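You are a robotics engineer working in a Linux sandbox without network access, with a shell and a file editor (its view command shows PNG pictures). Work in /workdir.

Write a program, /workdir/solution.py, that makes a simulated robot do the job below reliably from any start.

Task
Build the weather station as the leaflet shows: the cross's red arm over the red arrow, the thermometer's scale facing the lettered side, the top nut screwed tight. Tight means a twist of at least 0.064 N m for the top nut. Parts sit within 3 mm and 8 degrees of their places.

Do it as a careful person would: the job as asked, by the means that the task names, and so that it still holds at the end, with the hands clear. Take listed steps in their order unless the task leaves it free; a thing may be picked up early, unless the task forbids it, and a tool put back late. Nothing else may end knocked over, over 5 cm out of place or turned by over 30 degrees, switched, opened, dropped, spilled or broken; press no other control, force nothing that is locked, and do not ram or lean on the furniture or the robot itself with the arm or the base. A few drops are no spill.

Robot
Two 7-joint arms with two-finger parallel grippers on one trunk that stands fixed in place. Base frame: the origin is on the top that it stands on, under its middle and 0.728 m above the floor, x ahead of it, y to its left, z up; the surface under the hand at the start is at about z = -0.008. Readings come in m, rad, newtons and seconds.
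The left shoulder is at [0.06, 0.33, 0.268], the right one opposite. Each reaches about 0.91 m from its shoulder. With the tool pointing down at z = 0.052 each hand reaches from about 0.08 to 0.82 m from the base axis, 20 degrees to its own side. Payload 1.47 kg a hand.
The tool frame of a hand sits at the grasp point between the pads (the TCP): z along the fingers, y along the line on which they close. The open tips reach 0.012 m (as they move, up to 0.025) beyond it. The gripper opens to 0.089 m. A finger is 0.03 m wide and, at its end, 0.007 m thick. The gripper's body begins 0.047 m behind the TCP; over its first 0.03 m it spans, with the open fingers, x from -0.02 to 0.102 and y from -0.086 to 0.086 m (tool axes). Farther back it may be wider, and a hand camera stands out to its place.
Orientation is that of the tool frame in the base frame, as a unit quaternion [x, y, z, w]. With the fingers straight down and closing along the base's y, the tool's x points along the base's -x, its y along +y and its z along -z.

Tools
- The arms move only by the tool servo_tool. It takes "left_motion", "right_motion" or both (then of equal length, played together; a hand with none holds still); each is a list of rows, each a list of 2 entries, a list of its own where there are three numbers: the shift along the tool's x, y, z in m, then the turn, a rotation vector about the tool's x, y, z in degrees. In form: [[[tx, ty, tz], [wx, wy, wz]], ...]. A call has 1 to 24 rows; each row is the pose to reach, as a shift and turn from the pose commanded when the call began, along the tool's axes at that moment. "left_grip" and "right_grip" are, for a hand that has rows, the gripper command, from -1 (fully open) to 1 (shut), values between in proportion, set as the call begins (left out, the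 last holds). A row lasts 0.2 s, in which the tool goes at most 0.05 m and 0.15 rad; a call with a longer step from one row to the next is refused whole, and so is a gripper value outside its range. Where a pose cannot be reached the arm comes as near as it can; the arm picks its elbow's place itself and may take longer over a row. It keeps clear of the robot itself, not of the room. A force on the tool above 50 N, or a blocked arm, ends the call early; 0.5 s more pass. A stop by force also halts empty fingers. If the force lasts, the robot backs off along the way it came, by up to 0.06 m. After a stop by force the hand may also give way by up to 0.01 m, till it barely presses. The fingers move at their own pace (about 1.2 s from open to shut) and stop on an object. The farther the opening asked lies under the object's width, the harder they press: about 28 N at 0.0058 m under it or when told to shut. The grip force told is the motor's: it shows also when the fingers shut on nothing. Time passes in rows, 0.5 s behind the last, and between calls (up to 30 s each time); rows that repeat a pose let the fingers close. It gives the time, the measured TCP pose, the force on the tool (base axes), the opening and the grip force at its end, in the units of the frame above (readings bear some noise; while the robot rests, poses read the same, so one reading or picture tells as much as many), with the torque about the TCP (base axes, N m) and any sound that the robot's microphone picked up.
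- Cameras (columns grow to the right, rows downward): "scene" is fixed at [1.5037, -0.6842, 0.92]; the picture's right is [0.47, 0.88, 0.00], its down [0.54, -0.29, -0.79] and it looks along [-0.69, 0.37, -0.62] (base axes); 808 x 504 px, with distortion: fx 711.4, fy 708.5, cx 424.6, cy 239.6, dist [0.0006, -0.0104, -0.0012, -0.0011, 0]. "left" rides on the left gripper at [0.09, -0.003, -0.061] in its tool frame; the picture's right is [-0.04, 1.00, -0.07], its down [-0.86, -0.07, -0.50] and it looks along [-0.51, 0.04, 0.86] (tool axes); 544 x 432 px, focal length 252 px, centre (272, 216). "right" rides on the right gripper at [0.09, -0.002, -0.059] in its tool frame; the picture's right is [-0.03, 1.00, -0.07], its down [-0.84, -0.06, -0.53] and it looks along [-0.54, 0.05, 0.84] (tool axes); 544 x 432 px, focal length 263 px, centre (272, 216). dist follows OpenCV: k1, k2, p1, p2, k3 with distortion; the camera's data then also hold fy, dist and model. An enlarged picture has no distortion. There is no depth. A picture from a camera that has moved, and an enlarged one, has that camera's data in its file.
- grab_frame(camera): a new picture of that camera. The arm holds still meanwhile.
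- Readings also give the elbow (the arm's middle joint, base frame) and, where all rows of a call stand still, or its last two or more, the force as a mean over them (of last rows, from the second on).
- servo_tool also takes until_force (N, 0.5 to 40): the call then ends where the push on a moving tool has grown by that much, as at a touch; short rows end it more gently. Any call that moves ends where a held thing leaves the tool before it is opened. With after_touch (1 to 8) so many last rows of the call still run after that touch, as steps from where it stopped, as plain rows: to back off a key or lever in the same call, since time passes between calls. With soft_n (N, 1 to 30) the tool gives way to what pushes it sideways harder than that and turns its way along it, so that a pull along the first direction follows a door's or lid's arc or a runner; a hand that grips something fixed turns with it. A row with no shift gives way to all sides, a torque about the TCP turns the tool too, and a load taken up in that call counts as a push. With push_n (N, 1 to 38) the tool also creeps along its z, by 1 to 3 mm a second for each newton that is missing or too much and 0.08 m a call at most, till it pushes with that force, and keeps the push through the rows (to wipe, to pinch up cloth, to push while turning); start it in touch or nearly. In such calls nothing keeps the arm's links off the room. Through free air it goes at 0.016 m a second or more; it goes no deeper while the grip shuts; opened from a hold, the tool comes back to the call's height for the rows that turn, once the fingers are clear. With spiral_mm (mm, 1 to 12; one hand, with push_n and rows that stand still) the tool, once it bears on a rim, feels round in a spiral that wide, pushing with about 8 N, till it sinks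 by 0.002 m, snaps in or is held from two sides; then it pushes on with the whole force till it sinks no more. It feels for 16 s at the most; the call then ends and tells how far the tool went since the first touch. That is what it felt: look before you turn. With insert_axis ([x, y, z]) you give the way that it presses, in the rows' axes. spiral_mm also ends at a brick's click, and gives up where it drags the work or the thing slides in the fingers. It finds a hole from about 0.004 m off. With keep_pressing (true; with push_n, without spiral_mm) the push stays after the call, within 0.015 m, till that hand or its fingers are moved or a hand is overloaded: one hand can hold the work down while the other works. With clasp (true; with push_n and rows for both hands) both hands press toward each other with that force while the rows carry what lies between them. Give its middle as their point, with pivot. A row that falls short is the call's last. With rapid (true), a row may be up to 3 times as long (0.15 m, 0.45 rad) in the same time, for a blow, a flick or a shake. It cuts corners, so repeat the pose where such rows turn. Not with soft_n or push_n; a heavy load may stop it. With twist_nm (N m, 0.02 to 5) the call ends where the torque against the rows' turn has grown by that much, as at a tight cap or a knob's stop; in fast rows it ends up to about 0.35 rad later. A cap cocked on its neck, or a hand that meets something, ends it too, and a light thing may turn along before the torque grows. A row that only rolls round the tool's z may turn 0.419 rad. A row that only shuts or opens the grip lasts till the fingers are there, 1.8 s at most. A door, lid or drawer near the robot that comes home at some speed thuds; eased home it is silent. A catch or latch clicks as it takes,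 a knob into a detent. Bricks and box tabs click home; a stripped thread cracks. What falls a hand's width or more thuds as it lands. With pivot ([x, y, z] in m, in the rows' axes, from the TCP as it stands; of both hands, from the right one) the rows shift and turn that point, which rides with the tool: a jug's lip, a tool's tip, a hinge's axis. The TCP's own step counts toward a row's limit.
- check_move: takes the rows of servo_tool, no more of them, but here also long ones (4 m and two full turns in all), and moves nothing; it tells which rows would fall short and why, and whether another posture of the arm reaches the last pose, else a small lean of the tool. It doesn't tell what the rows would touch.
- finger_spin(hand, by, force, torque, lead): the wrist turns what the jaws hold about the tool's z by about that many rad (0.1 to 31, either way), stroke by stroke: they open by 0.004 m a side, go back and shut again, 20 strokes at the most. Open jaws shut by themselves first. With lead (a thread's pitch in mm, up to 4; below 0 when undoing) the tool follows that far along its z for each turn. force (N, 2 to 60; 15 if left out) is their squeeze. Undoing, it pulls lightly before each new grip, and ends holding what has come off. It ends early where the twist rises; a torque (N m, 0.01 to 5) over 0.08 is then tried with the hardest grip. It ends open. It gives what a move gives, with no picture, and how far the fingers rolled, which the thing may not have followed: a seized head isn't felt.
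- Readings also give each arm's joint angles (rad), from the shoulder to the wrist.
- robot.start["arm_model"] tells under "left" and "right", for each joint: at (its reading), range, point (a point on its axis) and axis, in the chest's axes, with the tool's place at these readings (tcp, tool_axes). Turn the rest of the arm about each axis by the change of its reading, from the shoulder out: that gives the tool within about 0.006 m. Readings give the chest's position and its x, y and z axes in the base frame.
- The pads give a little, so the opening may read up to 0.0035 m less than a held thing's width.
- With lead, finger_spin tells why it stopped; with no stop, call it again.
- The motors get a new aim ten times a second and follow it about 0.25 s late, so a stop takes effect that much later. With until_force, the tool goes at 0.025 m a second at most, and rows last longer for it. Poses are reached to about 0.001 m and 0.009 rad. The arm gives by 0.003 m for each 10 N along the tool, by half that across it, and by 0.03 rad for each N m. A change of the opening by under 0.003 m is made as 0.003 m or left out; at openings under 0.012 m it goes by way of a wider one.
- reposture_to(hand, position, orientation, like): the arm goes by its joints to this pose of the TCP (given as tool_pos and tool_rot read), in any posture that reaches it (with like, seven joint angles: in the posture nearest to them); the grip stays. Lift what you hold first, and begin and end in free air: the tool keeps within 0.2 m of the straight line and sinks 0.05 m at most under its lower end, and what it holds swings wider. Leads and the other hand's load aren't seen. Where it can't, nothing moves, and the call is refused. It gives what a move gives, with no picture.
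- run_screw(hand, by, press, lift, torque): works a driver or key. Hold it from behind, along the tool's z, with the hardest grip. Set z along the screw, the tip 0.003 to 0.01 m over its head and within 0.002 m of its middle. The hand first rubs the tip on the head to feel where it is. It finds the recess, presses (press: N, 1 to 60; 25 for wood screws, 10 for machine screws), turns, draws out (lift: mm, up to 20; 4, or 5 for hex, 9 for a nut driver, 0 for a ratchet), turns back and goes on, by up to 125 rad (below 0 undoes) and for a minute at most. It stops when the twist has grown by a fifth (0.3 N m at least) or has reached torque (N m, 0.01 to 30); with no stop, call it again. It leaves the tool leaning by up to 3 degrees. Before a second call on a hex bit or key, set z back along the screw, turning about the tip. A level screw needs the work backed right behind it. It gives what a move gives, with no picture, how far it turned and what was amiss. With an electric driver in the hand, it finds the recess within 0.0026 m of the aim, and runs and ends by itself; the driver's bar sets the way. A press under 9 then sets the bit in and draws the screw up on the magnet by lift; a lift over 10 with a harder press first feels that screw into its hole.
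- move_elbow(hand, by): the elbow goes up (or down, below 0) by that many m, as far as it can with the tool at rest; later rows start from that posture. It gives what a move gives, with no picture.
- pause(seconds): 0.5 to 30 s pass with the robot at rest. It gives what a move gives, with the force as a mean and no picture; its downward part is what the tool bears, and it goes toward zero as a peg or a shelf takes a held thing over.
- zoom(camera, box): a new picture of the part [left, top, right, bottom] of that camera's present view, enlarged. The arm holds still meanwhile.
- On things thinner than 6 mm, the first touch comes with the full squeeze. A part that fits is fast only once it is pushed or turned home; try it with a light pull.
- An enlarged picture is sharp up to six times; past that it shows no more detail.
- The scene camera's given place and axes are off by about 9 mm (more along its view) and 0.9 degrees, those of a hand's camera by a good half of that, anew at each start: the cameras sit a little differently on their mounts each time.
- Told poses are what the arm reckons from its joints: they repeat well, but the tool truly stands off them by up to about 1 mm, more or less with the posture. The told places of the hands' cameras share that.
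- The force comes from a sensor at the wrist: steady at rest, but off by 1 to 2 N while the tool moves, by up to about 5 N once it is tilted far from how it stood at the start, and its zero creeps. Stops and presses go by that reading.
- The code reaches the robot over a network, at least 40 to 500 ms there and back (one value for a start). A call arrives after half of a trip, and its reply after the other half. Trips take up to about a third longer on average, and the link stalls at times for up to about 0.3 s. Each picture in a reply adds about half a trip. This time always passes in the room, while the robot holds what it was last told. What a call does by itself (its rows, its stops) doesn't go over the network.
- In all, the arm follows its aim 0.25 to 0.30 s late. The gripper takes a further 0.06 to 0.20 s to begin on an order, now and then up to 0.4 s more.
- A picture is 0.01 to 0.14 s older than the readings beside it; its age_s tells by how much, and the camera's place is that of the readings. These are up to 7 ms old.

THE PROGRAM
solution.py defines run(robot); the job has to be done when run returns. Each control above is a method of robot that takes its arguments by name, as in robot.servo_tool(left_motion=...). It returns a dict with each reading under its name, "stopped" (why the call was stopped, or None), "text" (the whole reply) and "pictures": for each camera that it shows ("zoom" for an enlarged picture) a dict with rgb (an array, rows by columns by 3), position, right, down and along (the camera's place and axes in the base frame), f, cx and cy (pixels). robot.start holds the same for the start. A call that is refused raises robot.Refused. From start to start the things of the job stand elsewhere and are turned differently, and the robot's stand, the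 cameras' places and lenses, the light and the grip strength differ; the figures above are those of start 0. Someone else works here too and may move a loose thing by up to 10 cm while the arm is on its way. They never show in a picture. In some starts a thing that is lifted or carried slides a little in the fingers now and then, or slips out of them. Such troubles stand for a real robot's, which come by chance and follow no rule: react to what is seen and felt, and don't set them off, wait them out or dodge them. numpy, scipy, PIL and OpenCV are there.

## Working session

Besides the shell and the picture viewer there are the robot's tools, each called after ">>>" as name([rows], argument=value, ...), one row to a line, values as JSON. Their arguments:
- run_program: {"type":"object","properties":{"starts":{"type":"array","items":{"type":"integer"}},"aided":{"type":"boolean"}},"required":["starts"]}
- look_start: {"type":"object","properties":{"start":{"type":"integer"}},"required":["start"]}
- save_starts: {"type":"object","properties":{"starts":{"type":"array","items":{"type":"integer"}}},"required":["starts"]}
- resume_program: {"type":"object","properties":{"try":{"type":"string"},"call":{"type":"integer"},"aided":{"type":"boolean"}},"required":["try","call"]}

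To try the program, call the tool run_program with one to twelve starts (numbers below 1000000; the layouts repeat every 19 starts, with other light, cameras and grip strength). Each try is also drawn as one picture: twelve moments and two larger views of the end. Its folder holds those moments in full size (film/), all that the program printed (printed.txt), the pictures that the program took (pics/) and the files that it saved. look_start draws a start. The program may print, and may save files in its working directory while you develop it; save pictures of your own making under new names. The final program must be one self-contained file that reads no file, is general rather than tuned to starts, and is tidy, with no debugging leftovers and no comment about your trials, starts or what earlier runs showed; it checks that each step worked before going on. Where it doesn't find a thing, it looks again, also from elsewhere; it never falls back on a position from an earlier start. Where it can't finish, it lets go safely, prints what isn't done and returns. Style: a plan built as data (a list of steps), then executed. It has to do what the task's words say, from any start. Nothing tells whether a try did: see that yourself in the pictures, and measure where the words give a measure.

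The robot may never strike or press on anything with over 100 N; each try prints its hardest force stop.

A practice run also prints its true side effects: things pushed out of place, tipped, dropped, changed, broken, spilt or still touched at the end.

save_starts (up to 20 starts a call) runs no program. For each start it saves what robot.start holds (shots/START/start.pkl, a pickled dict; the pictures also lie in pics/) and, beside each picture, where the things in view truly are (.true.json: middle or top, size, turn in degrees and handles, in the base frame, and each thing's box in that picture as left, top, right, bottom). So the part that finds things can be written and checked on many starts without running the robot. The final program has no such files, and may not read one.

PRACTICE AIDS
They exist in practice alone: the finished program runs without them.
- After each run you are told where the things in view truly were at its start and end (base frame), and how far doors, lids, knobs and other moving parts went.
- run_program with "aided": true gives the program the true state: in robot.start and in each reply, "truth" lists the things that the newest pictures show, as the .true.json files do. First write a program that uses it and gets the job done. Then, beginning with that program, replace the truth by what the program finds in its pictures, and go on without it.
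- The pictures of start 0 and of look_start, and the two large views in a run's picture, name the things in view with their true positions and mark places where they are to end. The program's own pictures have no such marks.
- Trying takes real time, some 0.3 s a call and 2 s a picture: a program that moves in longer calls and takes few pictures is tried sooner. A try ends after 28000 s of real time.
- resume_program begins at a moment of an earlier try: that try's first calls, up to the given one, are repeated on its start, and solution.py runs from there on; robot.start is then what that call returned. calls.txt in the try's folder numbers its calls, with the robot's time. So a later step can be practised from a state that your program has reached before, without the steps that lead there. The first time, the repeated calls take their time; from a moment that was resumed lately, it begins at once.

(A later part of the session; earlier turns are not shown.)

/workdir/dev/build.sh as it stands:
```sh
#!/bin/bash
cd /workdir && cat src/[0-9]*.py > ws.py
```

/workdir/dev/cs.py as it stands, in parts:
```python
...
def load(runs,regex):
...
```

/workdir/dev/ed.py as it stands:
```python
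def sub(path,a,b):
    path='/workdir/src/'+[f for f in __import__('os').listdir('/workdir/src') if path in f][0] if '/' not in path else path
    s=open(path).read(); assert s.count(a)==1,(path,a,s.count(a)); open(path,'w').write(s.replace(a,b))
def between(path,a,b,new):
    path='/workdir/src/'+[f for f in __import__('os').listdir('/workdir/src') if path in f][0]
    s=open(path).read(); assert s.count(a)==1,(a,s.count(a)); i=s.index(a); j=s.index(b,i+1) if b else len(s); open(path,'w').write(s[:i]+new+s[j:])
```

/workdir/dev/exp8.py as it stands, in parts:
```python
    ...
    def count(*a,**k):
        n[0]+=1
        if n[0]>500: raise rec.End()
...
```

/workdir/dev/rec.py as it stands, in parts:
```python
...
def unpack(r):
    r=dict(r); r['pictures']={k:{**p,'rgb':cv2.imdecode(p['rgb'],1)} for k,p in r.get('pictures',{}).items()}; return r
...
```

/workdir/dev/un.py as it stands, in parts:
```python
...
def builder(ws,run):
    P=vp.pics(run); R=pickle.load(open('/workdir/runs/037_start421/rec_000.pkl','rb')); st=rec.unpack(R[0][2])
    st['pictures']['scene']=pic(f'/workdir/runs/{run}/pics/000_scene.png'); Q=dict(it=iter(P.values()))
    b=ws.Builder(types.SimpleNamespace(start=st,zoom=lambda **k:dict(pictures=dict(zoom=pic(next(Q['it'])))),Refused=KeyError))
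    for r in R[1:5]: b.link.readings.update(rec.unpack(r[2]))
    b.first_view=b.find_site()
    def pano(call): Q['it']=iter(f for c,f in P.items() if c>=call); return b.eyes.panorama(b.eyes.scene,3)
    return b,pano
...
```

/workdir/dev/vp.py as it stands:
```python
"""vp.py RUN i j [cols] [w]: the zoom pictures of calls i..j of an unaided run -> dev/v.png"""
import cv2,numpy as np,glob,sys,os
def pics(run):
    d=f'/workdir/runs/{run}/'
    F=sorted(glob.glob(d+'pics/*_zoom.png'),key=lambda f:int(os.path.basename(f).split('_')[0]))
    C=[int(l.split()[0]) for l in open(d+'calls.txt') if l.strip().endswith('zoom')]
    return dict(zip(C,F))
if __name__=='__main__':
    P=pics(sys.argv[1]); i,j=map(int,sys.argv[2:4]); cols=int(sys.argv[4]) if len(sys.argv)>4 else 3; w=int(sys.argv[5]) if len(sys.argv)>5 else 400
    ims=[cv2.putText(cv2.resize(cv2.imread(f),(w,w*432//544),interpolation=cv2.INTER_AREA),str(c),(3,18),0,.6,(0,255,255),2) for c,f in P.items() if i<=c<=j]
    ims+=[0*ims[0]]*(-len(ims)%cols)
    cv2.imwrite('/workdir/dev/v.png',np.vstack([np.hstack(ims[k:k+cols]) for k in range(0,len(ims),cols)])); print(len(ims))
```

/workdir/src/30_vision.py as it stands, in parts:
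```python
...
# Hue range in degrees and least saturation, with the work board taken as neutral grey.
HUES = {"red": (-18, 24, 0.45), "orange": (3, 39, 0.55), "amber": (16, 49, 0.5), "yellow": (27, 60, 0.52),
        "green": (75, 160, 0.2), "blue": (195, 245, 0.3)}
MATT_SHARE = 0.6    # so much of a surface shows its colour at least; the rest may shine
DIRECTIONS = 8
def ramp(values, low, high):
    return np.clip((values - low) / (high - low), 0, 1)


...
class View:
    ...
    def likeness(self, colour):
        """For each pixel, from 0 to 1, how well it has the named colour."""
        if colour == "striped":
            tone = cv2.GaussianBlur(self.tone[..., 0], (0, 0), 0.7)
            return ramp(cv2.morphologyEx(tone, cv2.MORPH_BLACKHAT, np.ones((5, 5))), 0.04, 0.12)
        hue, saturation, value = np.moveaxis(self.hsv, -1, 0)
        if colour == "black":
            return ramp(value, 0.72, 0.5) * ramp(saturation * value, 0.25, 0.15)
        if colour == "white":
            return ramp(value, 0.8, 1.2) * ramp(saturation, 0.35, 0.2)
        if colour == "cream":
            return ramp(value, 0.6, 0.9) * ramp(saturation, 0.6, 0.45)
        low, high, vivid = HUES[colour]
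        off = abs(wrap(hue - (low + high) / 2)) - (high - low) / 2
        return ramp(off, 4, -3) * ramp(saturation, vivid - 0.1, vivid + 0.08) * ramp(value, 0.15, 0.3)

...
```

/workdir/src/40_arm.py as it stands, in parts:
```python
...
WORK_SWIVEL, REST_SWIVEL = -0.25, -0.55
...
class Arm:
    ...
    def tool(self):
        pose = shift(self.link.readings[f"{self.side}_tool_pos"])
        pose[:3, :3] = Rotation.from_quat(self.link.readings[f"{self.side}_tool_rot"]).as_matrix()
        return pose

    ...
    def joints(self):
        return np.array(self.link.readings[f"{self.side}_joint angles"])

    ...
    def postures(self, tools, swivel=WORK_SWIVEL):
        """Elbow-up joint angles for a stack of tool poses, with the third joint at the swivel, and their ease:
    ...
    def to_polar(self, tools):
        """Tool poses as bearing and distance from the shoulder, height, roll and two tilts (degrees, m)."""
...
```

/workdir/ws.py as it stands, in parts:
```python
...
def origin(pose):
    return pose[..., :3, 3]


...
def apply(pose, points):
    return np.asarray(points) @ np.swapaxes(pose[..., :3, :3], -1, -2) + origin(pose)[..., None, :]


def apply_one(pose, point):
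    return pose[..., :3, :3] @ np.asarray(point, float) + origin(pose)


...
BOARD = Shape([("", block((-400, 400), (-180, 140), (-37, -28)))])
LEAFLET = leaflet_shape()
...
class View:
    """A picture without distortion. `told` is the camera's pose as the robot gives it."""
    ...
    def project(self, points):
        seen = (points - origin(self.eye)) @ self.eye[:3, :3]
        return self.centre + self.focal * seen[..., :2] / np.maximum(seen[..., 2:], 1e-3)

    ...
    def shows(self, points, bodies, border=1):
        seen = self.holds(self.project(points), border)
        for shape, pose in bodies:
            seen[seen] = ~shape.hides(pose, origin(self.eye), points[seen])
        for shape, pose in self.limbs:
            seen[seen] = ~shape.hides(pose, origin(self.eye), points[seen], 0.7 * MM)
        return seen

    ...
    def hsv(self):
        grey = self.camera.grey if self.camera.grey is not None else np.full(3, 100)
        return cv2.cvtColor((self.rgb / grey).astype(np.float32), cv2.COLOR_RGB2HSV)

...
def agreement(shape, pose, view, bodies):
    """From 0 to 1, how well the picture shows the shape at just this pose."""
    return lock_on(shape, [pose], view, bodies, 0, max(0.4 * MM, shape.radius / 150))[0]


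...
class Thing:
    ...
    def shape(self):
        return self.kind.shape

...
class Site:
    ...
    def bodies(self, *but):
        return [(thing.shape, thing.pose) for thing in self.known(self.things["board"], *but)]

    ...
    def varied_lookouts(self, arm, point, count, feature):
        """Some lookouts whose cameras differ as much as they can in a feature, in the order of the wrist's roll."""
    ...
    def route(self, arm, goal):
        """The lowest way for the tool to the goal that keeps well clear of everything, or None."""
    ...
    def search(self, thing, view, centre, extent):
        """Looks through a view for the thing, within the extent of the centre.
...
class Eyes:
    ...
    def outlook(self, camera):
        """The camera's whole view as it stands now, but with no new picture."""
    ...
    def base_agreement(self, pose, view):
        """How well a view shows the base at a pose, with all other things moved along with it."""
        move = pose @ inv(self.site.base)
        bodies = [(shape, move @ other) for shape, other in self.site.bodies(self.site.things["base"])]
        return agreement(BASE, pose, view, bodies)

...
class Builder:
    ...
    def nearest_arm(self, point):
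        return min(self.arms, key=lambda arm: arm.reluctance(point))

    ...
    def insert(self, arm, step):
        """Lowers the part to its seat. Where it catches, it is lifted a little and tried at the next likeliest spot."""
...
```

```bash
cd /workdir; export OMP_NUM_THREADS=1 OPENBLAS_NUM_THREADS=1; sed -n '/def hsv/,/^$/p;/def tone/,/^$/p' src/30_vision.py; cat > dev/firsts.py <<'E'
"""caches the calibrated first panorama of every run with pictures -> /workdir/firsts/START.pkl"""
import un,ws,glob,os,pickle,sys,re; from ws import *
os.makedirs('/workdir/firsts',exist_ok=True)
runs={}
for d in sorted(glob.glob('/workdir/runs/0[234]*_start*')):
    if os.path.exists(d+'/pics/000_scene.png') and len(glob.glob(d+'/pics/*_zoom.png'))>9 and [l.split()[-1] for l in open(d+'/calls.txt')][:13].count('zoom')>=9: runs[d.split('start')[1]]=os.path.basename(d)
for i,(s,run) in enumerate(runs.items()):
    if i%2!=int(sys.argv[1]) or os.path.exists(f'/workdir/firsts/{s}.pkl'): continue
    try: b,_=un.builder(ws,run)
    except Exception as e: print(run,repr(e)); continue
    v=b.first_view
    pickle.dump(dict(run=run,png=cv2.imencode('.png',v.rgb)[1],told=v.told,focal=v.focal,centre=v.centre,cam=(v.camera.correction,v.camera.grey),poses={n:t.pose for n,t in b.things.items()}),open(f'/workdir/firsts/{s}.pkl','wb'))
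    miss=[n for n,t in b.things.items() if t.pose is None and n!='tube']
    if miss: print(run,miss,flush=True)
E
(timeout 560 dev/py firsts.py 0 > /tmp/f0.txt 2>&1 &) ; timeout 560 dev/py firsts.py 1 > /tmp/f1.txt 2>&1; sleep 5; cat /tmp/f0.txt /tmp/f1.txt; ls firsts | wc -l
```

```text
    def tone(self):
        return np.log(self.rgb.astype(np.float32) + 25)

    def hsv(self):
        grey = self.camera.grey if self.camera.grey is not None else np.full(3, 100)
        return cv2.cvtColor((self.rgb / grey).astype(np.float32), cv2.COLOR_RGB2HSV)

032_start106 ['nut']
022_start110 ['upper spacer']
020_start113 ['funnel']
031_start13 ['upper spacer']
032_start409 ['upper spacer']
033_start418 ['upper spacer']
038_start436 ['funnel']
042_start448 ['upper spacer']
025_start208 ['funnel']
033_start417 ['funnel']
037_start421 ['cross']
040_start455 ['funnel']
043_start457 ['leaflet']
043_start467 ['nut']
78
```

```bash
cd /workdir; export OMP_NUM_THREADS=1 OPENBLAS_NUM_THREADS=1; cat > dev/fi.py <<'E'
"""the cached first panoramas: for s,site,view in fi.each()"""
import sys,pickle,glob,types,os; sys.path.insert(0,'/workdir')
import ws,rec,un,cv2,numpy as np
R=pickle.load(open('/workdir/runs/037_start421/rec_000.pkl','rb'))
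def each(part=(0,1),only=None):
    for f in sorted(glob.glob('/workdir/firsts/*.pkl'))[part[0]::part[1]]:
        s=os.path.basename(f)[:-4]
        if only and s not in only: continue
        c=pickle.load(open(f,'rb')); st=rec.unpack(R[0][2]); st['pictures']['scene']=un.pic(f'/workdir/runs/{c["run"]}/pics/000_scene.png')
        b=ws.Builder(types.SimpleNamespace(start=st,Refused=KeyError))
        for r in R[1:5]: b.link.readings.update(rec.unpack(r[2]))
        cam=b.eyes.scene; cam.correction,cam.grey=c['cam']
        for n in ('base','board'): b.things[n].pose=c['poses'][n]
        v=ws.View(cv2.imdecode(c['png'],1),cam,c['told'],c['focal'],c['centre'],b.eyes.outlook(cam).limbs)
        yield s,b,v,c['poses']
E
cat > /tmp/c.py <<'E'
import fi,ws,sys; from ws import *
out=[]
for s,b,v,P in fi.each():
    p=P['leaflet']
    if p is None: p=b.site.search(b.things['leaflet'],v,b.site.centre,.65)[1][1]
    pts=apply(p,LEAFLET.skin[LEAFLET.colour=='green']); u,w=np.round(v.project(pts[v.shows(pts,[])])).astype(int).T
    out.append((round(agreement(LEAFLET,p,v,b.site.bodies()),2),s,np.median(v.hsv[w,u],0).astype(float).round(2).tolist(),np.median(v.rgb[w,u],0).astype(int).tolist()))
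for o in sorted(out)[:14]: print(o)
print(np.percentile([o[0] for o in out],[25,50,75])); print(np.percentile([o[2] for o in out],[0,5,50,95,100],axis=0))
E
dev/py /tmp/c.py
```

```text
(0.48, '457', [101.87, 0.56, 0.2], [10, 17, 9])
(0.65, '419', [106.68, 0.49, 0.22], [10, 15, 8])
(0.82, '400', [98.72, 0.53, 0.24], [13, 20, 10])
(0.82, '435', [96.68, 0.48, 0.28], [16, 21, 12])
(0.84, '438', [106.16, 0.43, 0.29], [19, 29, 18])
(0.88, '200', [107.45, 0.46, 0.51], [25, 36, 19])
(0.88, '416', [100.98, 0.51, 0.28], [14, 22, 13])
(0.89, '427', [105.29, 0.38, 0.3], [20, 30, 19])
(0.91, '218', [114.68, 0.35, 0.28], [16, 24, 15])
(0.91, '411', [106.1, 0.38, 0.42], [27, 40, 24])
(0.92, '108', [100.18, 0.42, 0.51], [37, 52, 30])
(0.92, '112', [107.21, 0.4, 0.31], [23, 30, 20])
(0.92, '403', [116.13, 0.3, 0.55], [40, 51, 39])
(0.92, '417', [110.36, 0.41, 0.44], [22, 42, 24])
[0.93 0.95 0.96]
[[ 94.21     0.25     0.2   ]
 [ 97.8095   0.297    0.28  ]
 [106.42     0.38     0.54  ]
 [118.5555   0.4915   0.65  ]
 [119.03     0.56     0.68  ]]
```

```bash
cd /workdir; awk '$2>1130 && $2<1570 {printf "%s:%s ", $1, substr($4,1,1)}' runs/043_start457/calls.txt; cat > /tmp/e.py <<'E'
from ed import *
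sub('30_vision','''HUES = {"red": (-18, 24, 0.45), "orange": (3, 39, 0.55), "amber": (16, 49, 0.5), "yellow": (27, 60, 0.52),
        "green": (75, 160, 0.2), "blue": (195, 245, 0.3)}
''','''# For each colour its range of hues, and the least saturation and value at which it shows.
HUES = {"red": (-18, 24, 0.45, 0.15), "orange": (3, 39, 0.55, 0.15), "amber": (16, 49, 0.5, 0.15),
        "yellow": (27, 60, 0.52, 0.15), "green": (75, 160, 0.2, 0.06), "blue": (195, 245, 0.3, 0.15)}
''')
sub('30_vision','low, high, vivid = HUES[colour]','low, high, vivid, dim = HUES[colour]')
sub('30_vision','ramp(value, 0.15, 0.3)','ramp(value, dim, 2 * dim)')
E
dev/py /tmp/e.py; bash dev/build.sh; sed -n 1,12p src/30_vision.py
```

```text
399:s 400:s 401:z 402:s 403:s 404:z 405:s 406:z 407:s 408:s 409:s 410:z 411:s 412:z 413:s 414:s 415:z 416:s 417:r 418:s 419:r 420:r 421:s 422:z 423:z 424:s 425:z 426:s 427:s 428:s 429:s 430:s 431:z 432:z 433:z 434:s 435:z 436:s 437:s 438:s 439:s 440:s 441:s 442:z 443:s 444:s 445:z 446:s 447:z 448:s 449:s 450:s 451:s 452:s 453:r 454:r 455:s 456:s 457:z 458:s 459:z 460:s 461:z 462:s 463:s 464:s 465:s 466:z 467:s 468:z 469:s 470:s 471:s 472:s 473:s 474:s 475:z 476:s 477:z 478:s 479:s 480:z 481:s 482:r 483:s 484:z 485:s 486:z 487:s 488:s 489:s 490:s 491:s 492:r 493:r 494:s 495:s 496:z 497:s 498:z 499:s 500:z 501:s 502:s 503:s 504:s 505:z 506:s 507:z 508:s 509:s 510:s 511:s 512:s 513:s 514:z 515:s 516:z 517:s 518:z 519:s 520:z 521:s 522:s 523:s 524:z 525:s 526:z 527:s 528:z 529:s 530:s 531:z 532:s 533:z 534:s 535:s 536:s 537:s 538:s 539:s 540:z 541:z 542:z 543:s 544:z 545:s # ---------------------------------------------------------------------------
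# Seeing: colours propose a place, a shape's outline locks on, its edges are fitted.
# A "body" is a (shape, pose) pair.
# ---------------------------------------------------------------------------

# Hue range in degrees and least saturation, with the work board taken as neutral grey.
# For each colour its range of hues, and the least saturation and value at which it shows.
HUES = {"red": (-18, 24, 0.45, 0.15), "orange": (3, 39, 0.55, 0.15), "amber": (16, 49, 0.5, 0.15),
        "yellow": (27, 60, 0.52, 0.15), "green": (75, 160, 0.2, 0.06), "blue": (195, 245, 0.3, 0.15)}
MATT_SHARE = 0.6    # so much of a surface shows its colour at least; the rest may shine
DIRECTIONS = 8
```

```bash
cd /workdir; cat > /tmp/e.py <<'E'
from ed import *
sub('30_vision','''# Hue range in degrees and least saturation, with the work board taken as neutral grey.
# For each colour its range of hues, and the least saturation and value at which it shows.
''','''# Hue range in degrees, least saturation and least value, with the work board taken as neutral grey of value 1.
''')
E
dev/py /tmp/e.py; bash dev/build.sh; dev/py vp.py 043_start457 420 487 5 260
```

```text
20
```

View /workdir/dev/v.png

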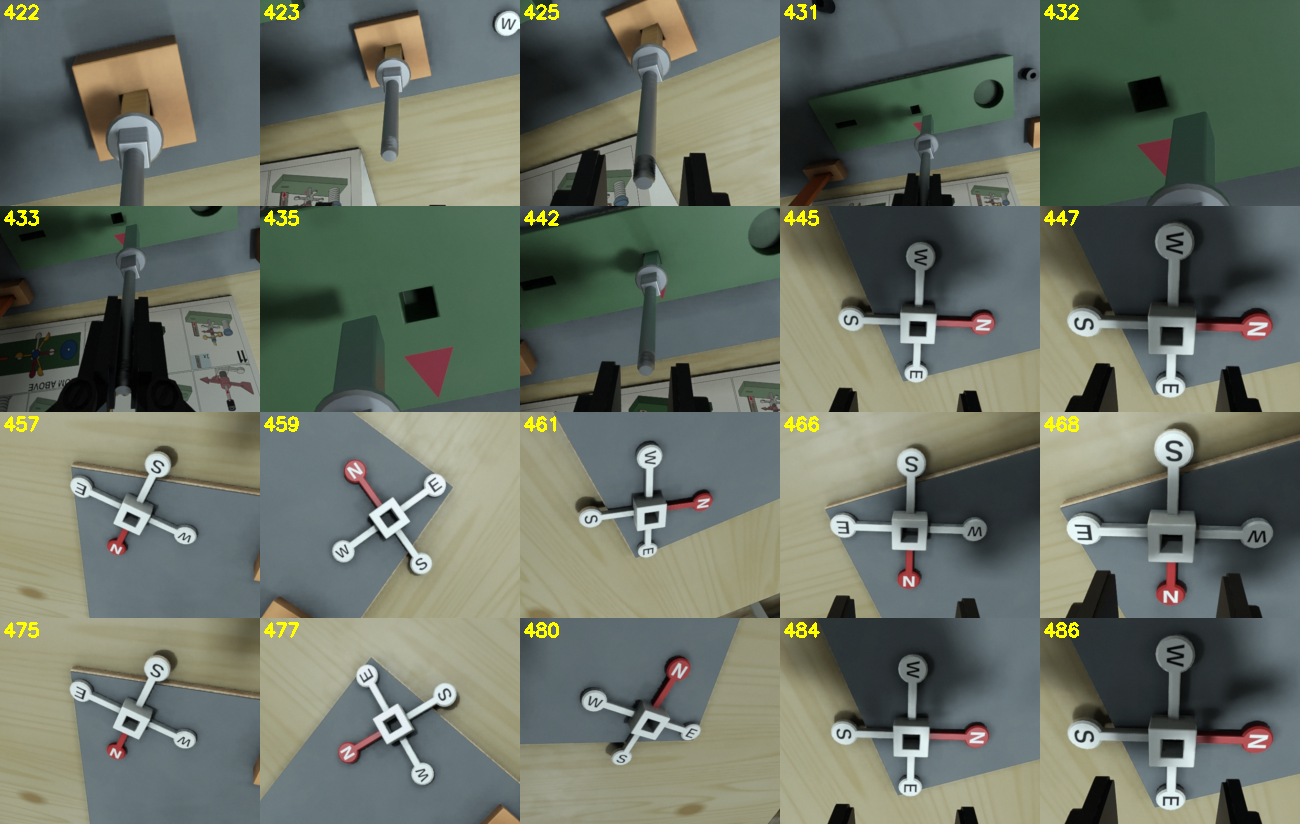

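```bash
cd /workdir; export OMP_NUM_THREADS=1 OPENBLAS_NUM_THREADS=1; cat > /tmp/c.py <<'E'
import un,ws,sys,glob,pickle; from ws import *
k=int(sys.argv[1]); sc=[]; D=[]
for f in sorted(glob.glob('/workdir/firsts/*.pkl'))[k::2]:
    c=pickle.load(open(f,'rb')); b,_=un.builder(ws,c['run']); v=b.first_view; msg=[]
    for n,t in b.things.items():
        o=c['poses'].get(n)
        if (o is None)!=(t.pose is None): msg.append((n,'now missing' if t.pose is None else 'now found'))
        elif o is not None:
            d=norm(apply_one(inv(c['poses']['base'])@o,t.shape.middle)-apply_one(inv(b.site.base)@t.pose,t.shape.middle))*1e3
            if d>4: msg.append((n,round(d,1)))
    D.append(origin(b.site.base-c['poses']['base'])*1e3)
    sc.append((agreement(LEAFLET,b.things['leaflet'].pose,v,b.site.bodies(b.things['leaflet'])),b.eyes.base_agreement(b.site.base,v)))
    if msg: print(c['run'],msg,flush=True)
print(np.sort(sc,0)[:5].round(2).T,abs(np.array(D)).max(0).round(1))
E
(timeout 560 dev/py /tmp/c.py 0 > /tmp/f0.txt 2>&1 &) ; timeout 560 dev/py /tmp/c.py 1 > /tmp/f1.txt 2>&1; sleep 15; cat /tmp/f0.txt /tmp/f1.txt
```

```text
032_start102 [('funnel', np.float64(4.0))]
029_start402 [('vane', 'now missing')]
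033_start412 [('leaflet', np.float64(8.4))]
033_start416 [('leaflet', np.float64(9.3))]
043_start457 [('leaflet', 'now found')]
043_start461 [('leaflet', np.float64(5.0))]
037_start425 [('leaflet', np.float64(4.8))]
[[0.88 0.91 0.92 0.92 0.92]
 [0.93 0.94 0.94 0.95 0.95]] [1.8 1.  4.4]
```

```bash
cd /workdir; awk '/    def floor/{f=1} /    def search/{f=0} f{print}' src/60_site.py
```

```text
    def floor(self, points):
        """The height that a hand keeps above: that of the ground, plus the tallest thing not yet found."""
        missing = [np.ptp(thing.shape.corners[:, 2]) for thing in self.things.values() if thing.pose is None]
        return self.ground(points, 2 * MM) + max(missing, default=0)

    def rebase(self, board):
        """Moves all beliefs along with the board to its better known pose. Gives that move."""
        move = board @ inv(self.things["board"].pose)
        for thing in self.known():
            thing.pose = move @ thing.pose
        return move

    def obstacles(self, arm, *but):
        clouds = [as_balls(apply(thing.pose, thing.shape.cloud), 7 * MM * (thing.name == "leaflet"))
                  for thing in self.known(self.things["board"], *but)]
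        return np.vstack([TRUNK, *clouds] + [other.at_rest for other in self.arms if other is not arm])

    def gap(self, arm, poses, boxes, balls):
        """For each pose of some boxes that an arm carries, their distance to the balls, its column and the floor."""
        corners = apply(poses, np.vstack(mirrored(boxes)))
        return np.minimum(box_gaps(poses, boxes, np.vstack([balls, arm.column])),
                          (corners[..., 2] - self.floor(corners)).min(1))

    def room(self, arm, tools, opening, balls, least_ease=-1):
        """For each tool pose: the arm's ease, the gap round the gripper and the gap round the links."""
        joints, ease = arm.postures(tools)
        hand_gap, link_gap = np.zeros((2, len(tools)))
        live = ease >= least_ease
        if live.any():
            hand_gap[live] = self.gap(arm, tools[live], gripper_boxes(opening), balls)
            link_gap[live] = ball_gaps(arm.link_balls(joints[live]), balls)
        return ease, hand_gap, link_gap

    def effort(self, arm, stations, opening, balls):
        """What it costs to pass through the stations (stacks of tool poses); infinite where it is not safe."""
        cost = np.zeros(len(stations[0]))
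        for tools in stations:
            live = np.isfinite(cost)
            if live.any():
                ease, hand_gap, link_gap = self.room(arm, tools[live], opening, balls, 1 - self.daring / 2)
                strain = 2 * ramp(ease, 4, 1) ** 2 + 4 * ramp(hand_gap, 5 * MM, MM) + 4 * ramp(link_gap, 0.04, 0)
                safe = (hand_gap > (1.5 - 1.4 * self.daring) * MM) & (link_gap > -8 * MM * self.daring)
                cost[live] = np.where(safe, np.maximum(cost[live], strain), np.inf)
        return cost

    def pick_effort(self, arm, thing, grasps, opening):
        tools = thing.pose @ grasps
        stations = [tools, tools @ shift(-STANDOFF * Z), tools @ shift(-0.025 * Z), shift(0.05 * Z) @ tools]
        cost = self.effort(arm, stations, opening, self.obstacles(arm))
        for poor in thing.poor_grasps:
            cost += 3 * (abs(tools[:, :3, 1] @ poor[:3, 1]) > 0.9) * (norm(origin(tools - poor), axis=1) < 0.03)
        for i in np.flatnonzero(np.isfinite(cost)):
            cost[i] += 4 * self.hidden_share(thing, stations[1][i] @ arm.mount)
        return cost

    def put_effort(self, arm, thing, grip, grasp, goals, rise):
        tools = goals @ grasp
        stations = [tools, shift(rise * Z) @ tools, shift(0.025 * Z) @ tools]
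        return self.effort(arm, stations, grip.opening(LET_GO), self.obstacles(arm, thing))

    def hidden_share(self, thing, eye):
        points = apply(thing.pose, thing.shape.skin[::50])
        near = [other for other in self.known(thing, self.things["board"])
                if norm(other.middle - thing.middle) < other.shape.radius + 0.12]
        return np.mean(np.any([other.shape.hides(other.pose, origin(eye), points) for other in near], axis=0))

    def plan_transfer(self, thing, goals, goal_costs, rise, stances):
        """The cheapest transfer that takes the thing to one of the goals, or None.
        stances(grip, grasps) tells for each grasp how the thing ends at a goal, and what that costs."""
        groups = []
        for grip in thing.kind.grips:
            grasps, costs = grip.grasps(thing.shape)
            ends, end_costs = stances(grip, grasps)
            costs = np.round(costs + end_costs + tilt_cost(thing.pose @ grasps))
            costs += (grip != thing.kind.grips[0]) * (6 + 3 * thing.tried_grips.count(grip))
            groups += [(cost, grip, grasps[costs == cost], ends[costs == cost]) for cost in np.unique(costs)]
        best, least = None, np.inf
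        arms = sorted(self.arms, key=lambda arm: arm.reluctance(thing.middle))
        for (cost, grip, grasps, ends), arm, narrow in itertools.product(ranked(groups)[::-1], arms, (0, 1)):
            cost += narrow + arm.reluctance(thing.middle)
            if cost >= least:
                continue
            opening = grip.opening(10 if narrow else 18)
            costs = cost + self.pick_effort(arm, thing, grasps, opening)
            for i in np.argsort(costs)[:2 if len(goals) > 20 else 8]:
                if costs[i] < least:
                    put_costs = goal_costs + self.put_effort(arm, thing, grip, ends[i] @ grasps[i], goals, rise)
                    if (total := costs[i] + put_costs.min()) < least:
                        best, least = Transfer(arm, grip, grasps[i], opening, total), total - 0.3
        return best

    def plan_fitting(self, step):
        """A transfer of the step's part straight to its seat."""
        thing = self.things[step.part]
        steepest = 1 if step.screwed else min(35 + lean(thing.pose) / 4 + 30 * self.daring, STEEPEST)

        def stances(grip, grasps):
            return shift(0 * origin(grasps)), tilt_cost(grasps, 0 if grip.spare else steepest)

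        seats, lifts, costs = self.ways_in(step)
        return self.plan_transfer(thing, shift(np.outer(lifts, Z)) @ seats, costs, step.way + HOVER, stances)

    def plan_relay(self, thing):
        """A transfer of the thing to a free place, where it ends as nearly upright as it can."""
        return self.plan_transfer(thing, *self.free_places(thing), 0.05, thing.kind.stances)

    def pinches(self, thing, opening):
        """A handful of tool poses in which two opposite faces of the thing lie between the pads."""
        skin, normals = apply(thing.pose, thing.shape.skin), thing.shape.normal @ axes_of(thing.pose).T
        points = self.chance.choice(skin, 8000)
        direction, pitch, bank, *offset = self.chance.uniform(
            (0, -50, -35, -12, -12, 2), (360, 50, 35, 12, 12, 9), (len(points), 6)).T
        tools = (shift(points) @ turn(Z, direction) @ turn(Y, pitch) @ turn(X, bank) @ DOWNWARD
                 @ shift(np.transpose(offset) * MM - tip_reach(opening) * Z))
        x, y, z = np.moveaxis(apply(inv(tools), skin), -1, 0)
        between = (abs(x) < 13 * MM) & (abs(y) < opening / 2) & (z < tip_reach(opening) - 2 * MM)
        facing = between * (tools[:, :3, 1] @ normals.T)
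        off_centre = abs(np.where(between, y, -1).max(1) + np.where(between, y, 1).min(1)) / 2
        return tools[(np.minimum(facing.max(1), -facing.min(1)) > 0.9) & (off_centre < 7 * MM)]

    def plan_drag(self, arm, thing):
        """A tool pose and an opening with which to pinch the thing, and a shift toward free space; or None."""
        balls, skin = self.obstacles(arm, thing), apply(thing.pose, thing.shape.skin)
        walls = KDTree(balls[balls[:, 2] > skin[:, 2].min() + 3 * MM, :3])

        def crowding(pull):
            gaps = np.array([walls.query(skin + share * pull)[0].min() for share in (0.1, 0.25, 0.5, 0.75, 1)])
            return (ramp(gaps, 0.06, 0) ** 3).sum() + arm.reluctance(thing.middle + pull) ** 2 / 10

        pulls = sorted(apply_one(turn(Z, ANY_WAY), (0.06, 0, 0.012)), key=crowding)[:8]
        for opening in (0.036, 0.02, 0.066):
            tools = self.pinches(thing, opening)
            closing = tip_reach(max(opening - 0.02, 0.018)) - tip_reach(opening)
            stations = [tools @ shift(depth * Z) for depth in (closing, -0.02, -STANDOFF)]
            costs = tilt_cost(tools) + self.effort(arm, stations, opening, self.obstacles(arm))
            tools = tools[np.argsort(costs)[:min(np.isfinite(costs).sum(), 40)]]
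            for pull in pulls:
                stations = [shift(share * pull) @ tools for share in (0.3, 0.6, 1)]
                for tool in tools[np.isfinite(self.effort(arm, stations, opening, balls))]:
                    return tool, opening, pull
        return None

    def ways_down(self, arm):
        """Tool poses in which to leave the arm's load on the ground, best first.
        A thing that cannot yet be set upright is laid so that it is best to take next."""
        thing, grasp = arm.load, inv(arm.held)
        places, costs = self.free_places(thing)
        places = places @ thing.kind.stances(arm.grip, grasp[None])[0]
        costs += self.put_effort(arm, thing, arm.grip, grasp, places, 0.05)
        costs += 100 * ramp(self.elbow_room(thing, apply(places, thing.shape.cloud)).min(1), 0.02, 0)
        order = np.argsort(costs)[:min(np.isfinite(costs).sum(), 36)]
        for i in order[lean(places[order]) > 70]:
            later = self.plan_relay(replace(thing, pose=places[i]))
            costs[i] += later.cost if later else 100
        return places[sorted(order, key=costs.item)] @ grasp

    def ways_in(self, step):
        """The poses in which the step's part may end, the heights above them to let go at, and the costs."""
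        socket = self.things[step.onto].pose
        turns, lifts = block(step.turns, (0, 4, 8, 11) if step.slides else (0,)).T
        turns = turns + heading(self.base[:3, 0]) - heading(socket[:3, 0])
        return socket @ shift(np.multiply(step.seat, MM)) @ turn(Z, turns), lifts * MM, 0.1 * lifts

    def seat(self, step):
        return self.ways_in(step)[0][0]

    def in_place(self, step, seat):
        """Whether the step's part is believed to sit in the seat as it should."""
        thing = self.things[step.part]
        off = apply_one(thing.pose - seat, thing.shape.middle * Z)
        sway = SWAY * (thing.middle - origin(self.base))[2]
        turned = abs(heading((inv(seat) @ thing.pose)[:3, 0])) if len(step.turns) == 1 else 0
        return (max(norm(off[:2]) - sway, abs(off[2])) < PLACE_TOLERANCE
                and max(lean(thing.pose), turned) < TURN_TOLERANCE)

    def move_base(self, pose):
        """Moves the beliefs about the base and all that is built on it."""
        move = pose @ inv(self.base)
        for thing in self.known():
            if thing.fitted or thing.name == "base":
                thing.pose = move @ thing.pose

    def neighbours(self, thing):
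        """The loose things and holders that stand within a finger's reach of this one."""
        return [other for other in self.known(thing) if other.name not in FIXTURES and not other.fitted
                and norm((apply(other.pose, other.shape.cloud) - thing.middle)[:, :2], axis=1).min() < 0.06]

    def way_out(self, thing):
        """How far a thing has to go straight up to be free of what it stands in or on."""
        tops = [other.corners[:, 2].max() for other in self.known(thing)
                if norm((origin(other.pose) - origin(thing.pose))[:2]) < 0.02]
        return max([0.04] + [top - thing.corners[:, 2].min() + 0.02 for top in tops])

    def elbow_room(self, thing, points):
        """For each point on the board, the level distance to the other things and to a little past the board's edge."""
        taken = np.vstack([apply(other.pose, other.shape.cloud) for other in self.known(thing, self.things["board"])])
        return np.minimum(KDTree(taken[:, :2]).query(points[..., :2])[0], 0.02 - self.outside("board", points))

    def free_places(self, thing):
        """Poses on bare board from which an arm can go on to the base, and their costs."""
        grid = apply(self.base, block(np.arange(-0.36, 0.37, 0.02), np.arange(-0.15, 0.12, 0.02), [-BASE_HEIGHT]))
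        space = self.elbow_room(thing, grid)
        reach = np.min([np.maximum(abs(norm((grid - arm.shoulder)[:, :2], axis=1) - 0.48),
                                   norm((origin(self.base) - arm.shoulder)[:2]) - 0.52) for arm in self.arms], axis=0)
        costs = 3 * ramp(space - thing.shape.radius, 0.07, -0.02) + 3 * norm(grid - origin(self.base), axis=1)
        costs[(space < 0.02 + norm(thing.shape.corners[:, :2], axis=1).max()) | (reach > 0.17)] = np.inf
        chosen = []
        for i in np.argsort(costs):
            if np.isfinite(costs[i]) and len(chosen) < 5 and all(norm(grid[i] - grid[j]) > 0.08 for j in chosen):
                chosen.append(i)
        turns = turn(Z, np.arange(0, 360, 30))
        return (shift(grid[chosen])[:, None] @ turns).reshape(-1, 4, 4), np.repeat(costs[chosen], len(turns))

    def lookouts(self, arm, point, distance):
        """Tool poses in free air from which the arm's camera looks at the point, from this far or farther."""
        direction, pitch, bank = block(range(0, 360, 30), (0, -20, 20), (0, -15, 15)).T
        for farther in (0, 0.06, 0.12, 0.2, 0.3):
            slant = 1 + 4 * farther
            tools = (shift(point) @ turn(Z, direction) @ DOWNWARD @ turn(Y, slant * pitch) @ turn(X, slant * bank)
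                     @ shift(-apply_one(arm.mount, (distance + farther) * unit(np.array([0, -0.15, 1])))))
            ease, hand_gap, link_gap = self.room(arm, tools, FULL_OPENING, self.obstacles(arm), 2)
            tools = tools[(ease >= 2) & (np.minimum(hand_gap, link_gap) >= 0.035)]
            if len(tools) >= 8:
                return tools
        raise Trouble(f"the {arm.side} arm has no place to look from")

    def varied_lookouts(self, arm, point, count, feature):
        """Some lookouts whose cameras differ as much as they can in a feature, in the order of the wrist's roll."""
        tools = self.lookouts(arm, point, 0.28)
        clear = [not any(shape.hides(pose, eye, point[None]) for shape, pose in self.bodies())
                 for eye in origin(tools @ arm.mount)]
        tools = tools[clear] if sum(clear) >= 8 else tools
        apart = cdist(*[feature(tools @ arm.mount).reshape(len(tools), -1)] * 2)
        chosen = [apart.sum(1).argmin()]
        while len(chosen) < count:
            chosen.append(apart[chosen].min(0).argmax())
        return sorted(tools[chosen], key=lambda tool: arm.to_polar(tool)[3])

    def best_lookout(self, arm, thing):
        tools = self.lookouts(arm, thing.middle, 0.2 + thing.shape.radius)
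        polar = arm.to_polar(tools)
        costs = 0.01 * norm(polar[:, 4:], axis=1) + 0.002 * abs(polar[:, 3] - arm.to_polar(arm.tool)[3])
        return tools[np.argmin(costs + [4 * self.hidden_share(thing, tool @ arm.mount) for tool in tools])]

    def route(self, arm, goal):
        """The lowest way for the tool to the goal that keeps well clear of everything, or None."""
        balls = np.vstack([self.obstacles(arm, arm.load)]
                          + [other.bulk(other.joints) for other in self.arms if other is not arm])

        def gaps(tools):
            _, hand, links = self.room(arm, tools, arm.opening, balls)
            if arm.load:
                x, y, z = arm.load.shape.corners.T
                box = np.array([[(x.min(), x.max()), (0, abs(y).max()), (z.min(), z.max())]])
                hand = np.minimum(hand, self.gap(arm, tools @ arm.held, box, balls))
            return hand, links

        ends = np.array([arm.tool, goal])
        hand_ends, link_ends = gaps(ends)
        farthest = arm.to_polar(ends)[:, 1].max()
        best, least = None, 0.012 + 0.02 * self.daring
        for height in np.arange(origin(ends)[:, 2].min(), 0.52, 0.035):
            for distance in [1] + [d for d in (0.58, 0.45) if d < farthest]:
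                path = arm.swing(goal, height, distance)
                if arm.postures(path)[1][len(path) // 8:].min() <= 0:
                    continue
                hand_gap, link_gap = gaps(path)
                away = 0.15 * cdist(origin(path), origin(ends))
                lack = max((np.minimum((hand_ends + away).min(1) - 3 * MM, 0.025) - hand_gap).max(),
                           (np.minimum((link_ends + away).min(1) - 3 * MM, 0.03) - link_gap).max())
                if lack <= 0:
                    return path
                if lack < least and min(3 * hand_gap.min(), link_gap.min()) > -8 * MM * self.daring:
                    best, least = path, lack
        return best

    def swivel_for(self, arm, path):
        """The swivel of the elbow to set out with, so that the shoulder and the links stay clear along a path."""
        swivels = np.array([arm.joints[2], 0.3, 0, -0.3, -0.6, -0.9, -1.2])
        starts, ease = arm.postures(np.tile(arm.tool, (len(swivels), 1, 1)), swivels)
        starts[0], ease[0] = arm.joints, 1
        tracks = arm.drift(starts, path)
        joints = tracks.reshape(-1, 7)
        gaps = ball_gaps(np.hstack([arm.link_balls(joints), arm.housing(joints)]), self.obstacles(arm, arm.load))
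        strain = 400 * np.maximum(0.008 - gaps, 0) + 4 * ramp(arm.leeway(joints), 0.15, -0.1)
        costs = strain.reshape(tracks.shape[:2]).max(1) + (tracks[:, -1, 2] - WORK_SWIVEL) ** 2
        costs += 0.7 * (swivels != swivels[0])
        return swivels[np.where(ease > 0, costs, np.inf).argmin()]

    def laid(self, shape, pose, point, view):
        """The pose moved along the sight of one of the shape's points until it stands on the ground."""
        pixel, attitude = view.project(apply_one(pose, point)), shift(-origin(pose)) @ pose
        above = apply_one(attitude, point)[2] - lowest_point(attitude, shape.corners)
        for _ in range(2):
            level = 0 if self.base is None else self.ground(apply_one(pose, shape.middle * Z))
            if shape is BASE and self.base is not None:
                level = self.centre[2]
            pose = shift(view.lands(pixel, level + above) - apply_one(attitude, point)) @ attitude
        return pose
```

```bash
cd /workdir; pgrep -f /tmp/c.py; echo f0; cat /tmp/f0.txt; echo f1; cat /tmp/f1.txt
```

```text
f0
032_start102 [('funnel', np.float64(4.0))]
029_start402 [('vane', 'now missing')]
033_start412 [('leaflet', np.float64(8.4))]
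033_start416 [('leaflet', np.float64(9.3))]
043_start457 [('leaflet', 'now found')]
043_start461 [('leaflet', np.float64(5.0))]
[[0.92 0.92 0.93 0.93 0.93]
 [0.87 0.87 0.93 0.95 0.95]] [3.5 5.  5.9]
f1
037_start425 [('leaflet', np.float64(4.8))]
[[0.88 0.91 0.92 0.92 0.92]
 [0.93 0.94 0.94 0.95 0.95]] [1.8 1.  4.4]
```

```bash
cd /workdir; export OMP_NUM_THREADS=1 OPENBLAS_NUM_THREADS=1; cat > /tmp/c.py <<'E'
import fi,un,ws,sys; from ws import *
out=[]
for s,b,v,P in fi.each():
    r=[]
    for dim in (.15,.06):
        ws.HUES['green']=(75,160,.2,dim); r.append(round(b.eyes.base_agreement(b.site.base,v),2))
    out.append((r,s))
print(sorted(out)[:8])
for run in ('029_start402','033_start412','033_start416','032_start102','043_start461'):
    for dim in (.15,.06):
        ws.HUES['green']=(75,160,.2,dim); b,_=un.builder(ws,run); v=b.first_view
        print(run,dim,round(b.eyes.base_agreement(b.site.base,v),2),round(agreement(BOARD,b.site.base,v,[]),2),(origin(b.site.base)*1e3).round(1),[round(b.site.search(t,v,b.site.centre,.65)[0][0],2) for n,t in b.things.items() if n in('vane','cross','rotor','funnel')])
E
dev/py /tmp/c.py
```

```text
[([0.86, 0.87], '106'), ([0.86, 0.87], '418'), ([0.92, 0.93], '409'), ([0.92, 0.94], '437'), ([0.93, 0.93], '445'), ([0.93, 0.95], '405'), ([0.94, 0.94], '421'), ([0.94, 0.95], '439')]
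029_start402 0.15 0.98 0.86 [494.7 -18.   45.5] [np.float64(0.94), np.float64(0.96), np.float64(0.87), np.float64(0.95)]
029_start402 0.06 0.98 0.86 [494.7 -18.   45.5] [np.float64(0.94), np.float64(0.96), np.float64(0.91), np.float64(0.95)]
033_start412 0.15 0.98 0.88 [500.2   4.9  40.5] [np.float64(0.94), np.float64(0.87), np.float64(0.94), np.float64(0.87)]
033_start412 0.06 0.98 0.88 [500.2   4.9  40.5] [np.float64(0.94), np.float64(0.87), np.float64(0.94), np.float64(0.87)]
033_start416 0.15 0.98 0.88 [ 493.6 -301.6   32.5] [np.float64(0.94), np.float64(0.95), np.float64(0.93), np.float64(0.95)]
033_start416 0.06 0.98 0.88 [ 495.  -300.5   26.6] [np.float64(0.94), np.float64(0.96), np.float64(0.93), np.float64(0.95)]
032_start102 0.15 0.98 0.92 [479.1   6.7  28.3] [np.float64(0.96), np.float64(0.97), np.float64(0.93), np.float64(0.93)]
032_start102 0.06 0.96 0.89 [479.7   1.7  28.5] [np.float64(0.96), np.float64(0.97), np.float64(0.93), np.float64(0.94)]
043_start461 0.15 0.97 0.92 [491.   25.6  37.3] [np.float64(0.95), np.float64(0.97), np.float64(0.93), np.float64(0.91)]
043_start461 0.06 0.97 0.92 [491.   25.6  37.3] [np.float64(0.95), np.float64(0.97), np.float64(0.93), np.float64(0.91)]
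```

```bash
cd /workdir; awk 'NR<110 {printf "%s:%s ", $1, substr($4,1,1)}' runs/043_start460/calls.txt; grep -c "no clear way" runs/03[89]_*/printed.txt runs/043_*/printed.txt | grep -v ":0"; dev/py vp.py 043_start460 14 75 6 210; sed -n '/    def swing/,/^$/p;/    def follow/,/^$/p;/    def postures/,/^$/p;/    def to_polar/,/^$/p' src/40_arm.py
```

```text
1:s 2:s 3:r 4:r 5:z 6:z 7:z 8:z 9:z 10:z 11:z 12:z 13:z 14:s 15:s 16:z 17:s 18:z 19:s 20:z 21:r 22:r 23:r 24:s 25:z 26:s 27:s 28:s 29:s 30:z 31:s 32:s 33:s 34:z 35:s 36:z 37:s 38:r 39:s 40:z 41:s 42:z 43:s 44:z 45:s 46:z 47:s 48:s 49:z 50:s 51:z 52:s 53:s 54:z 55:r 56:r 57:s 58:s 59:r 60:s 61:s 62:z 63:s 64:r 65:s 66:s 67:s 68:z 69:s 70:z 71:s 72:z 73:s 74:z 75:s 76:s 77:s 78:z 79:s 80:s 81:s 82:z 83:s 84:z 85:s 86:r 87:s 88:z 89:s 90:z 91:s 92:z 93:s 94:z 95:s 96:s 97:z 98:s 99:z 100:s 101:s 102:z 103:r 104:r 105:s 106:s 107:r 108:s 109:s runs/038_start444/printed.txt:1
runs/039_start449/printed.txt:2
runs/039_start455/printed.txt:3
runs/043_start458/printed.txt:1
runs/043_start460/printed.txt:5
runs/043_start463/printed.txt:1
24
    def postures(self, tools, swivel=WORK_SWIVEL):
        """Elbow-up joint angles for a stack of tool poses, with the third joint at the swivel, and their ease:
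        how far they are from stretch and joint limits, where 0 is at a limit and 1 is fit for work."""
        polar = self.to_polar(tools)
        joints = np.tile([0, 0.2, 0, 1.6, 0, 1.2, 0], (len(tools), 1))
        joints[:, 0] = np.radians(polar[:, 0]) * np.sign(self.axes[0, 2]) - swivel
        joints[:, 2] = swivel
        joints[:, 6] = np.radians(polar[:, 3]) * self.roll_sense
        for _ in range(12):
            joints, miss = self.nearer(joints, tools, np.arange(7) != 2)
        ease = np.min([(0.645 - norm(self.chain(joints)[1][:, 5] - self.shoulder, axis=1)) / 0.012,
                       self.leeway(joints) / 0.25,
                       (1.6 - abs(joints[:, 4])) / 0.3,
                       (joints[:, 5] + 0.25) / 0.25], axis=0)
        return joints, np.where(miss < 0.002, ease, -1)

    def to_polar(self, tools):
        """Tool poses as bearing and distance from the shoulder, height, roll and two tilts (degrees, m)."""
        offset = origin(tools) - self.shoulder
        bearing = heading(offset)
        local = turn(Z, -bearing) @ tools
        tilts = unit(np.cross(-Z, local[..., :3, 2])) * tilt(local)[..., None]
        roll = heading((twist(-np.radians(tilts)) @ local)[..., :3, 0])
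        return np.stack([bearing, norm(offset[..., :2], axis=-1), origin(tools)[..., 2], roll,
                         tilts[..., 0], tilts[..., 1]], -1)

    def swing(self, goal, height, distance):
        """Poses round the shoulder from the tool's own to the goal, crossing at this height and distance."""
        start, end = self.to_polar(self.tool), self.to_polar(goal)
        start[3] += 360 * np.round((np.degrees(self.joints[6]) * self.roll_sense - start[3]) / 360)
        corners = np.array([start, start, end, end])
        corners[1:3, 1] = np.clip(corners[1:3, 1], 0.22, distance)
        corners[1:3, 2] = np.maximum(corners[1:3, 2], height)
        dense = self.from_polar(np.concatenate([np.linspace(a, b, 200) for a, b in zip(corners, corners[1:])]))
        steps = inv(dense[:-1]) @ dense[1:]
        rows = np.cumsum(np.maximum(norm(origin(steps), axis=1) / 0.03, norm(rotvec_of(steps), axis=1) / 0.11))
        return dense[1 + np.searchsorted(rows, np.linspace(0, rows[-1], int(rows[-1]) + 2)[1:] - 1e-9)]

    def follow(self, poses):
        """Moves through free air, and comes to rest at the last pose."""
        for part in np.array_split(poses, -(-len(poses) // 20)):
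            stopped = self.servo([*part, part[-1], part[-1]])
            if stopped or norm(origin(self.tool) - origin(part[-1])) > 8 * MM:
                raise Trouble(f"the {self.side} arm did not get through: {stopped}")
```

View /workdir/dev/v.png

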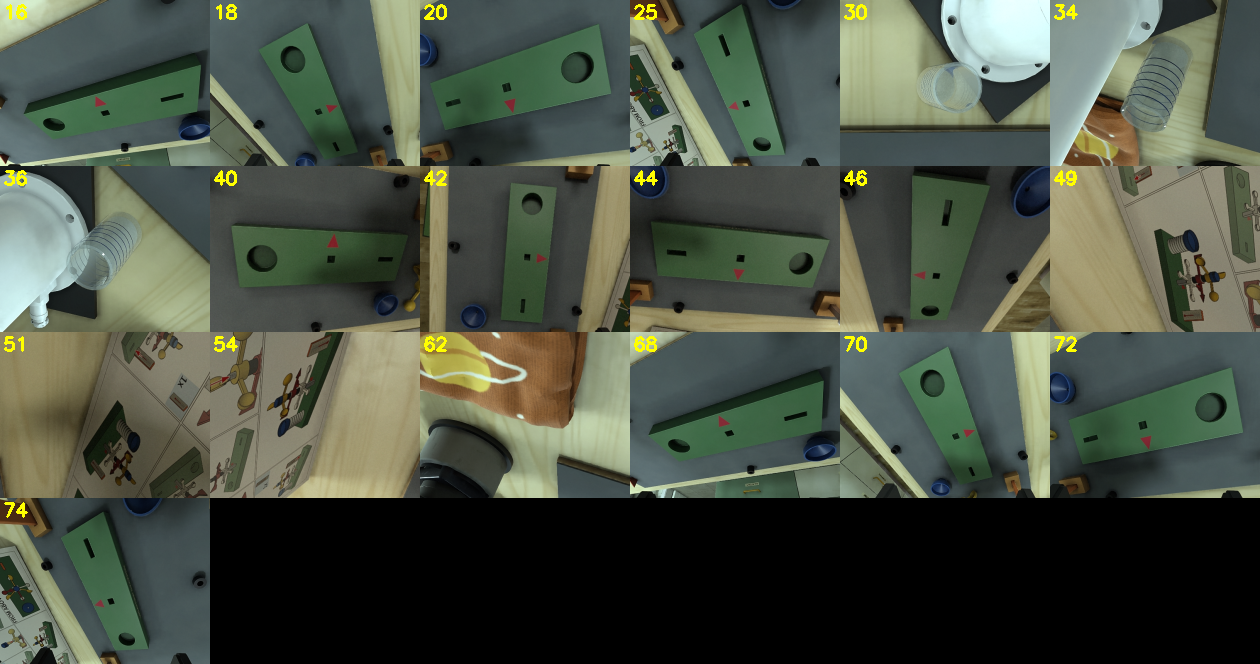

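```bash
cd /workdir; export OMP_NUM_THREADS=1 OPENBLAS_NUM_THREADS=1; sed -n '/    def tool/,/^$/p;/    def joints/,/^$/p;/    def swivel_to/,/^$/p' src/40_arm.py; grep -n "typical" src/20_shapes.py; cat > /tmp/c.py <<'E'
import un,ws,vp; from ws import *
b,_=un.builder(ws,'043_start460'); v=b.first_view; s=b.site; T=b.things['tube']
def put(arm,t,sw=WORK_SWIVEL):
    r=b.link.readings; r[arm.side+'_tool_pos']=origin(t); r[arm.side+'_tool_rot']=Rotation.from_matrix(t[:3,:3]).as_quat(); r[arm.side+'_joint angles']=arm.postures(t[None],sw)[0][0]
L=[]
for sc,p in s.search(T,v,s.centre,.65)[:5]:
    m=apply_one(p,T.shape.middle); arm=b.nearest_arm(m); print(round(sc,2),m.round(3),arm.side)
    if arm.side=='left': L+=list(s.varied_lookouts(arm,m,3,origin))
arm=b.arms[0]; L=[arm.rest]+L
for a in L:
    put(arm,a); print(arm.to_polar(a).round(2).tolist(),''.join('.' if s.route(arm,g) is not None else 'X' for g in L))
E
dev/py /tmp/c.py
```

```text
    def tool(self):
        pose = shift(self.link.readings[f"{self.side}_tool_pos"])
        pose[:3, :3] = Rotation.from_quat(self.link.readings[f"{self.side}_tool_rot"]).as_matrix()
        return pose

    def joints(self):
        return np.array(self.link.readings[f"{self.side}_joint angles"])

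    def swivel_to(self, swivel):
        """Swings the elbow round, in steps so small that the tool stays where it is."""
        tool, now = self.tool, self.joints[2]
        for angle in np.linspace(now, swivel, 1 + int(np.ceil(abs(swivel - now) / 0.35)))[1:]:
            self.reposture(tool, angle)

47:        self.typical = 0.87 if any(self.colour) else 0.77   # the agreement that a fair picture of it reaches
0.8 [0.062 0.219 0.025] left
0.36 [ 0.356 -0.292  0.025] right
[28.0, 0.29, 0.42, 0.0, -0.0, -0.0] ....
[-72.3, 0.18, 0.27, -111.82, -16.94, 25.53] ....
[-35.52, 0.22, 0.21, 61.4, -13.81, 27.36] ....
[-75.13, 0.22, 0.25, 75.13, 4.77, 17.98] ....
```

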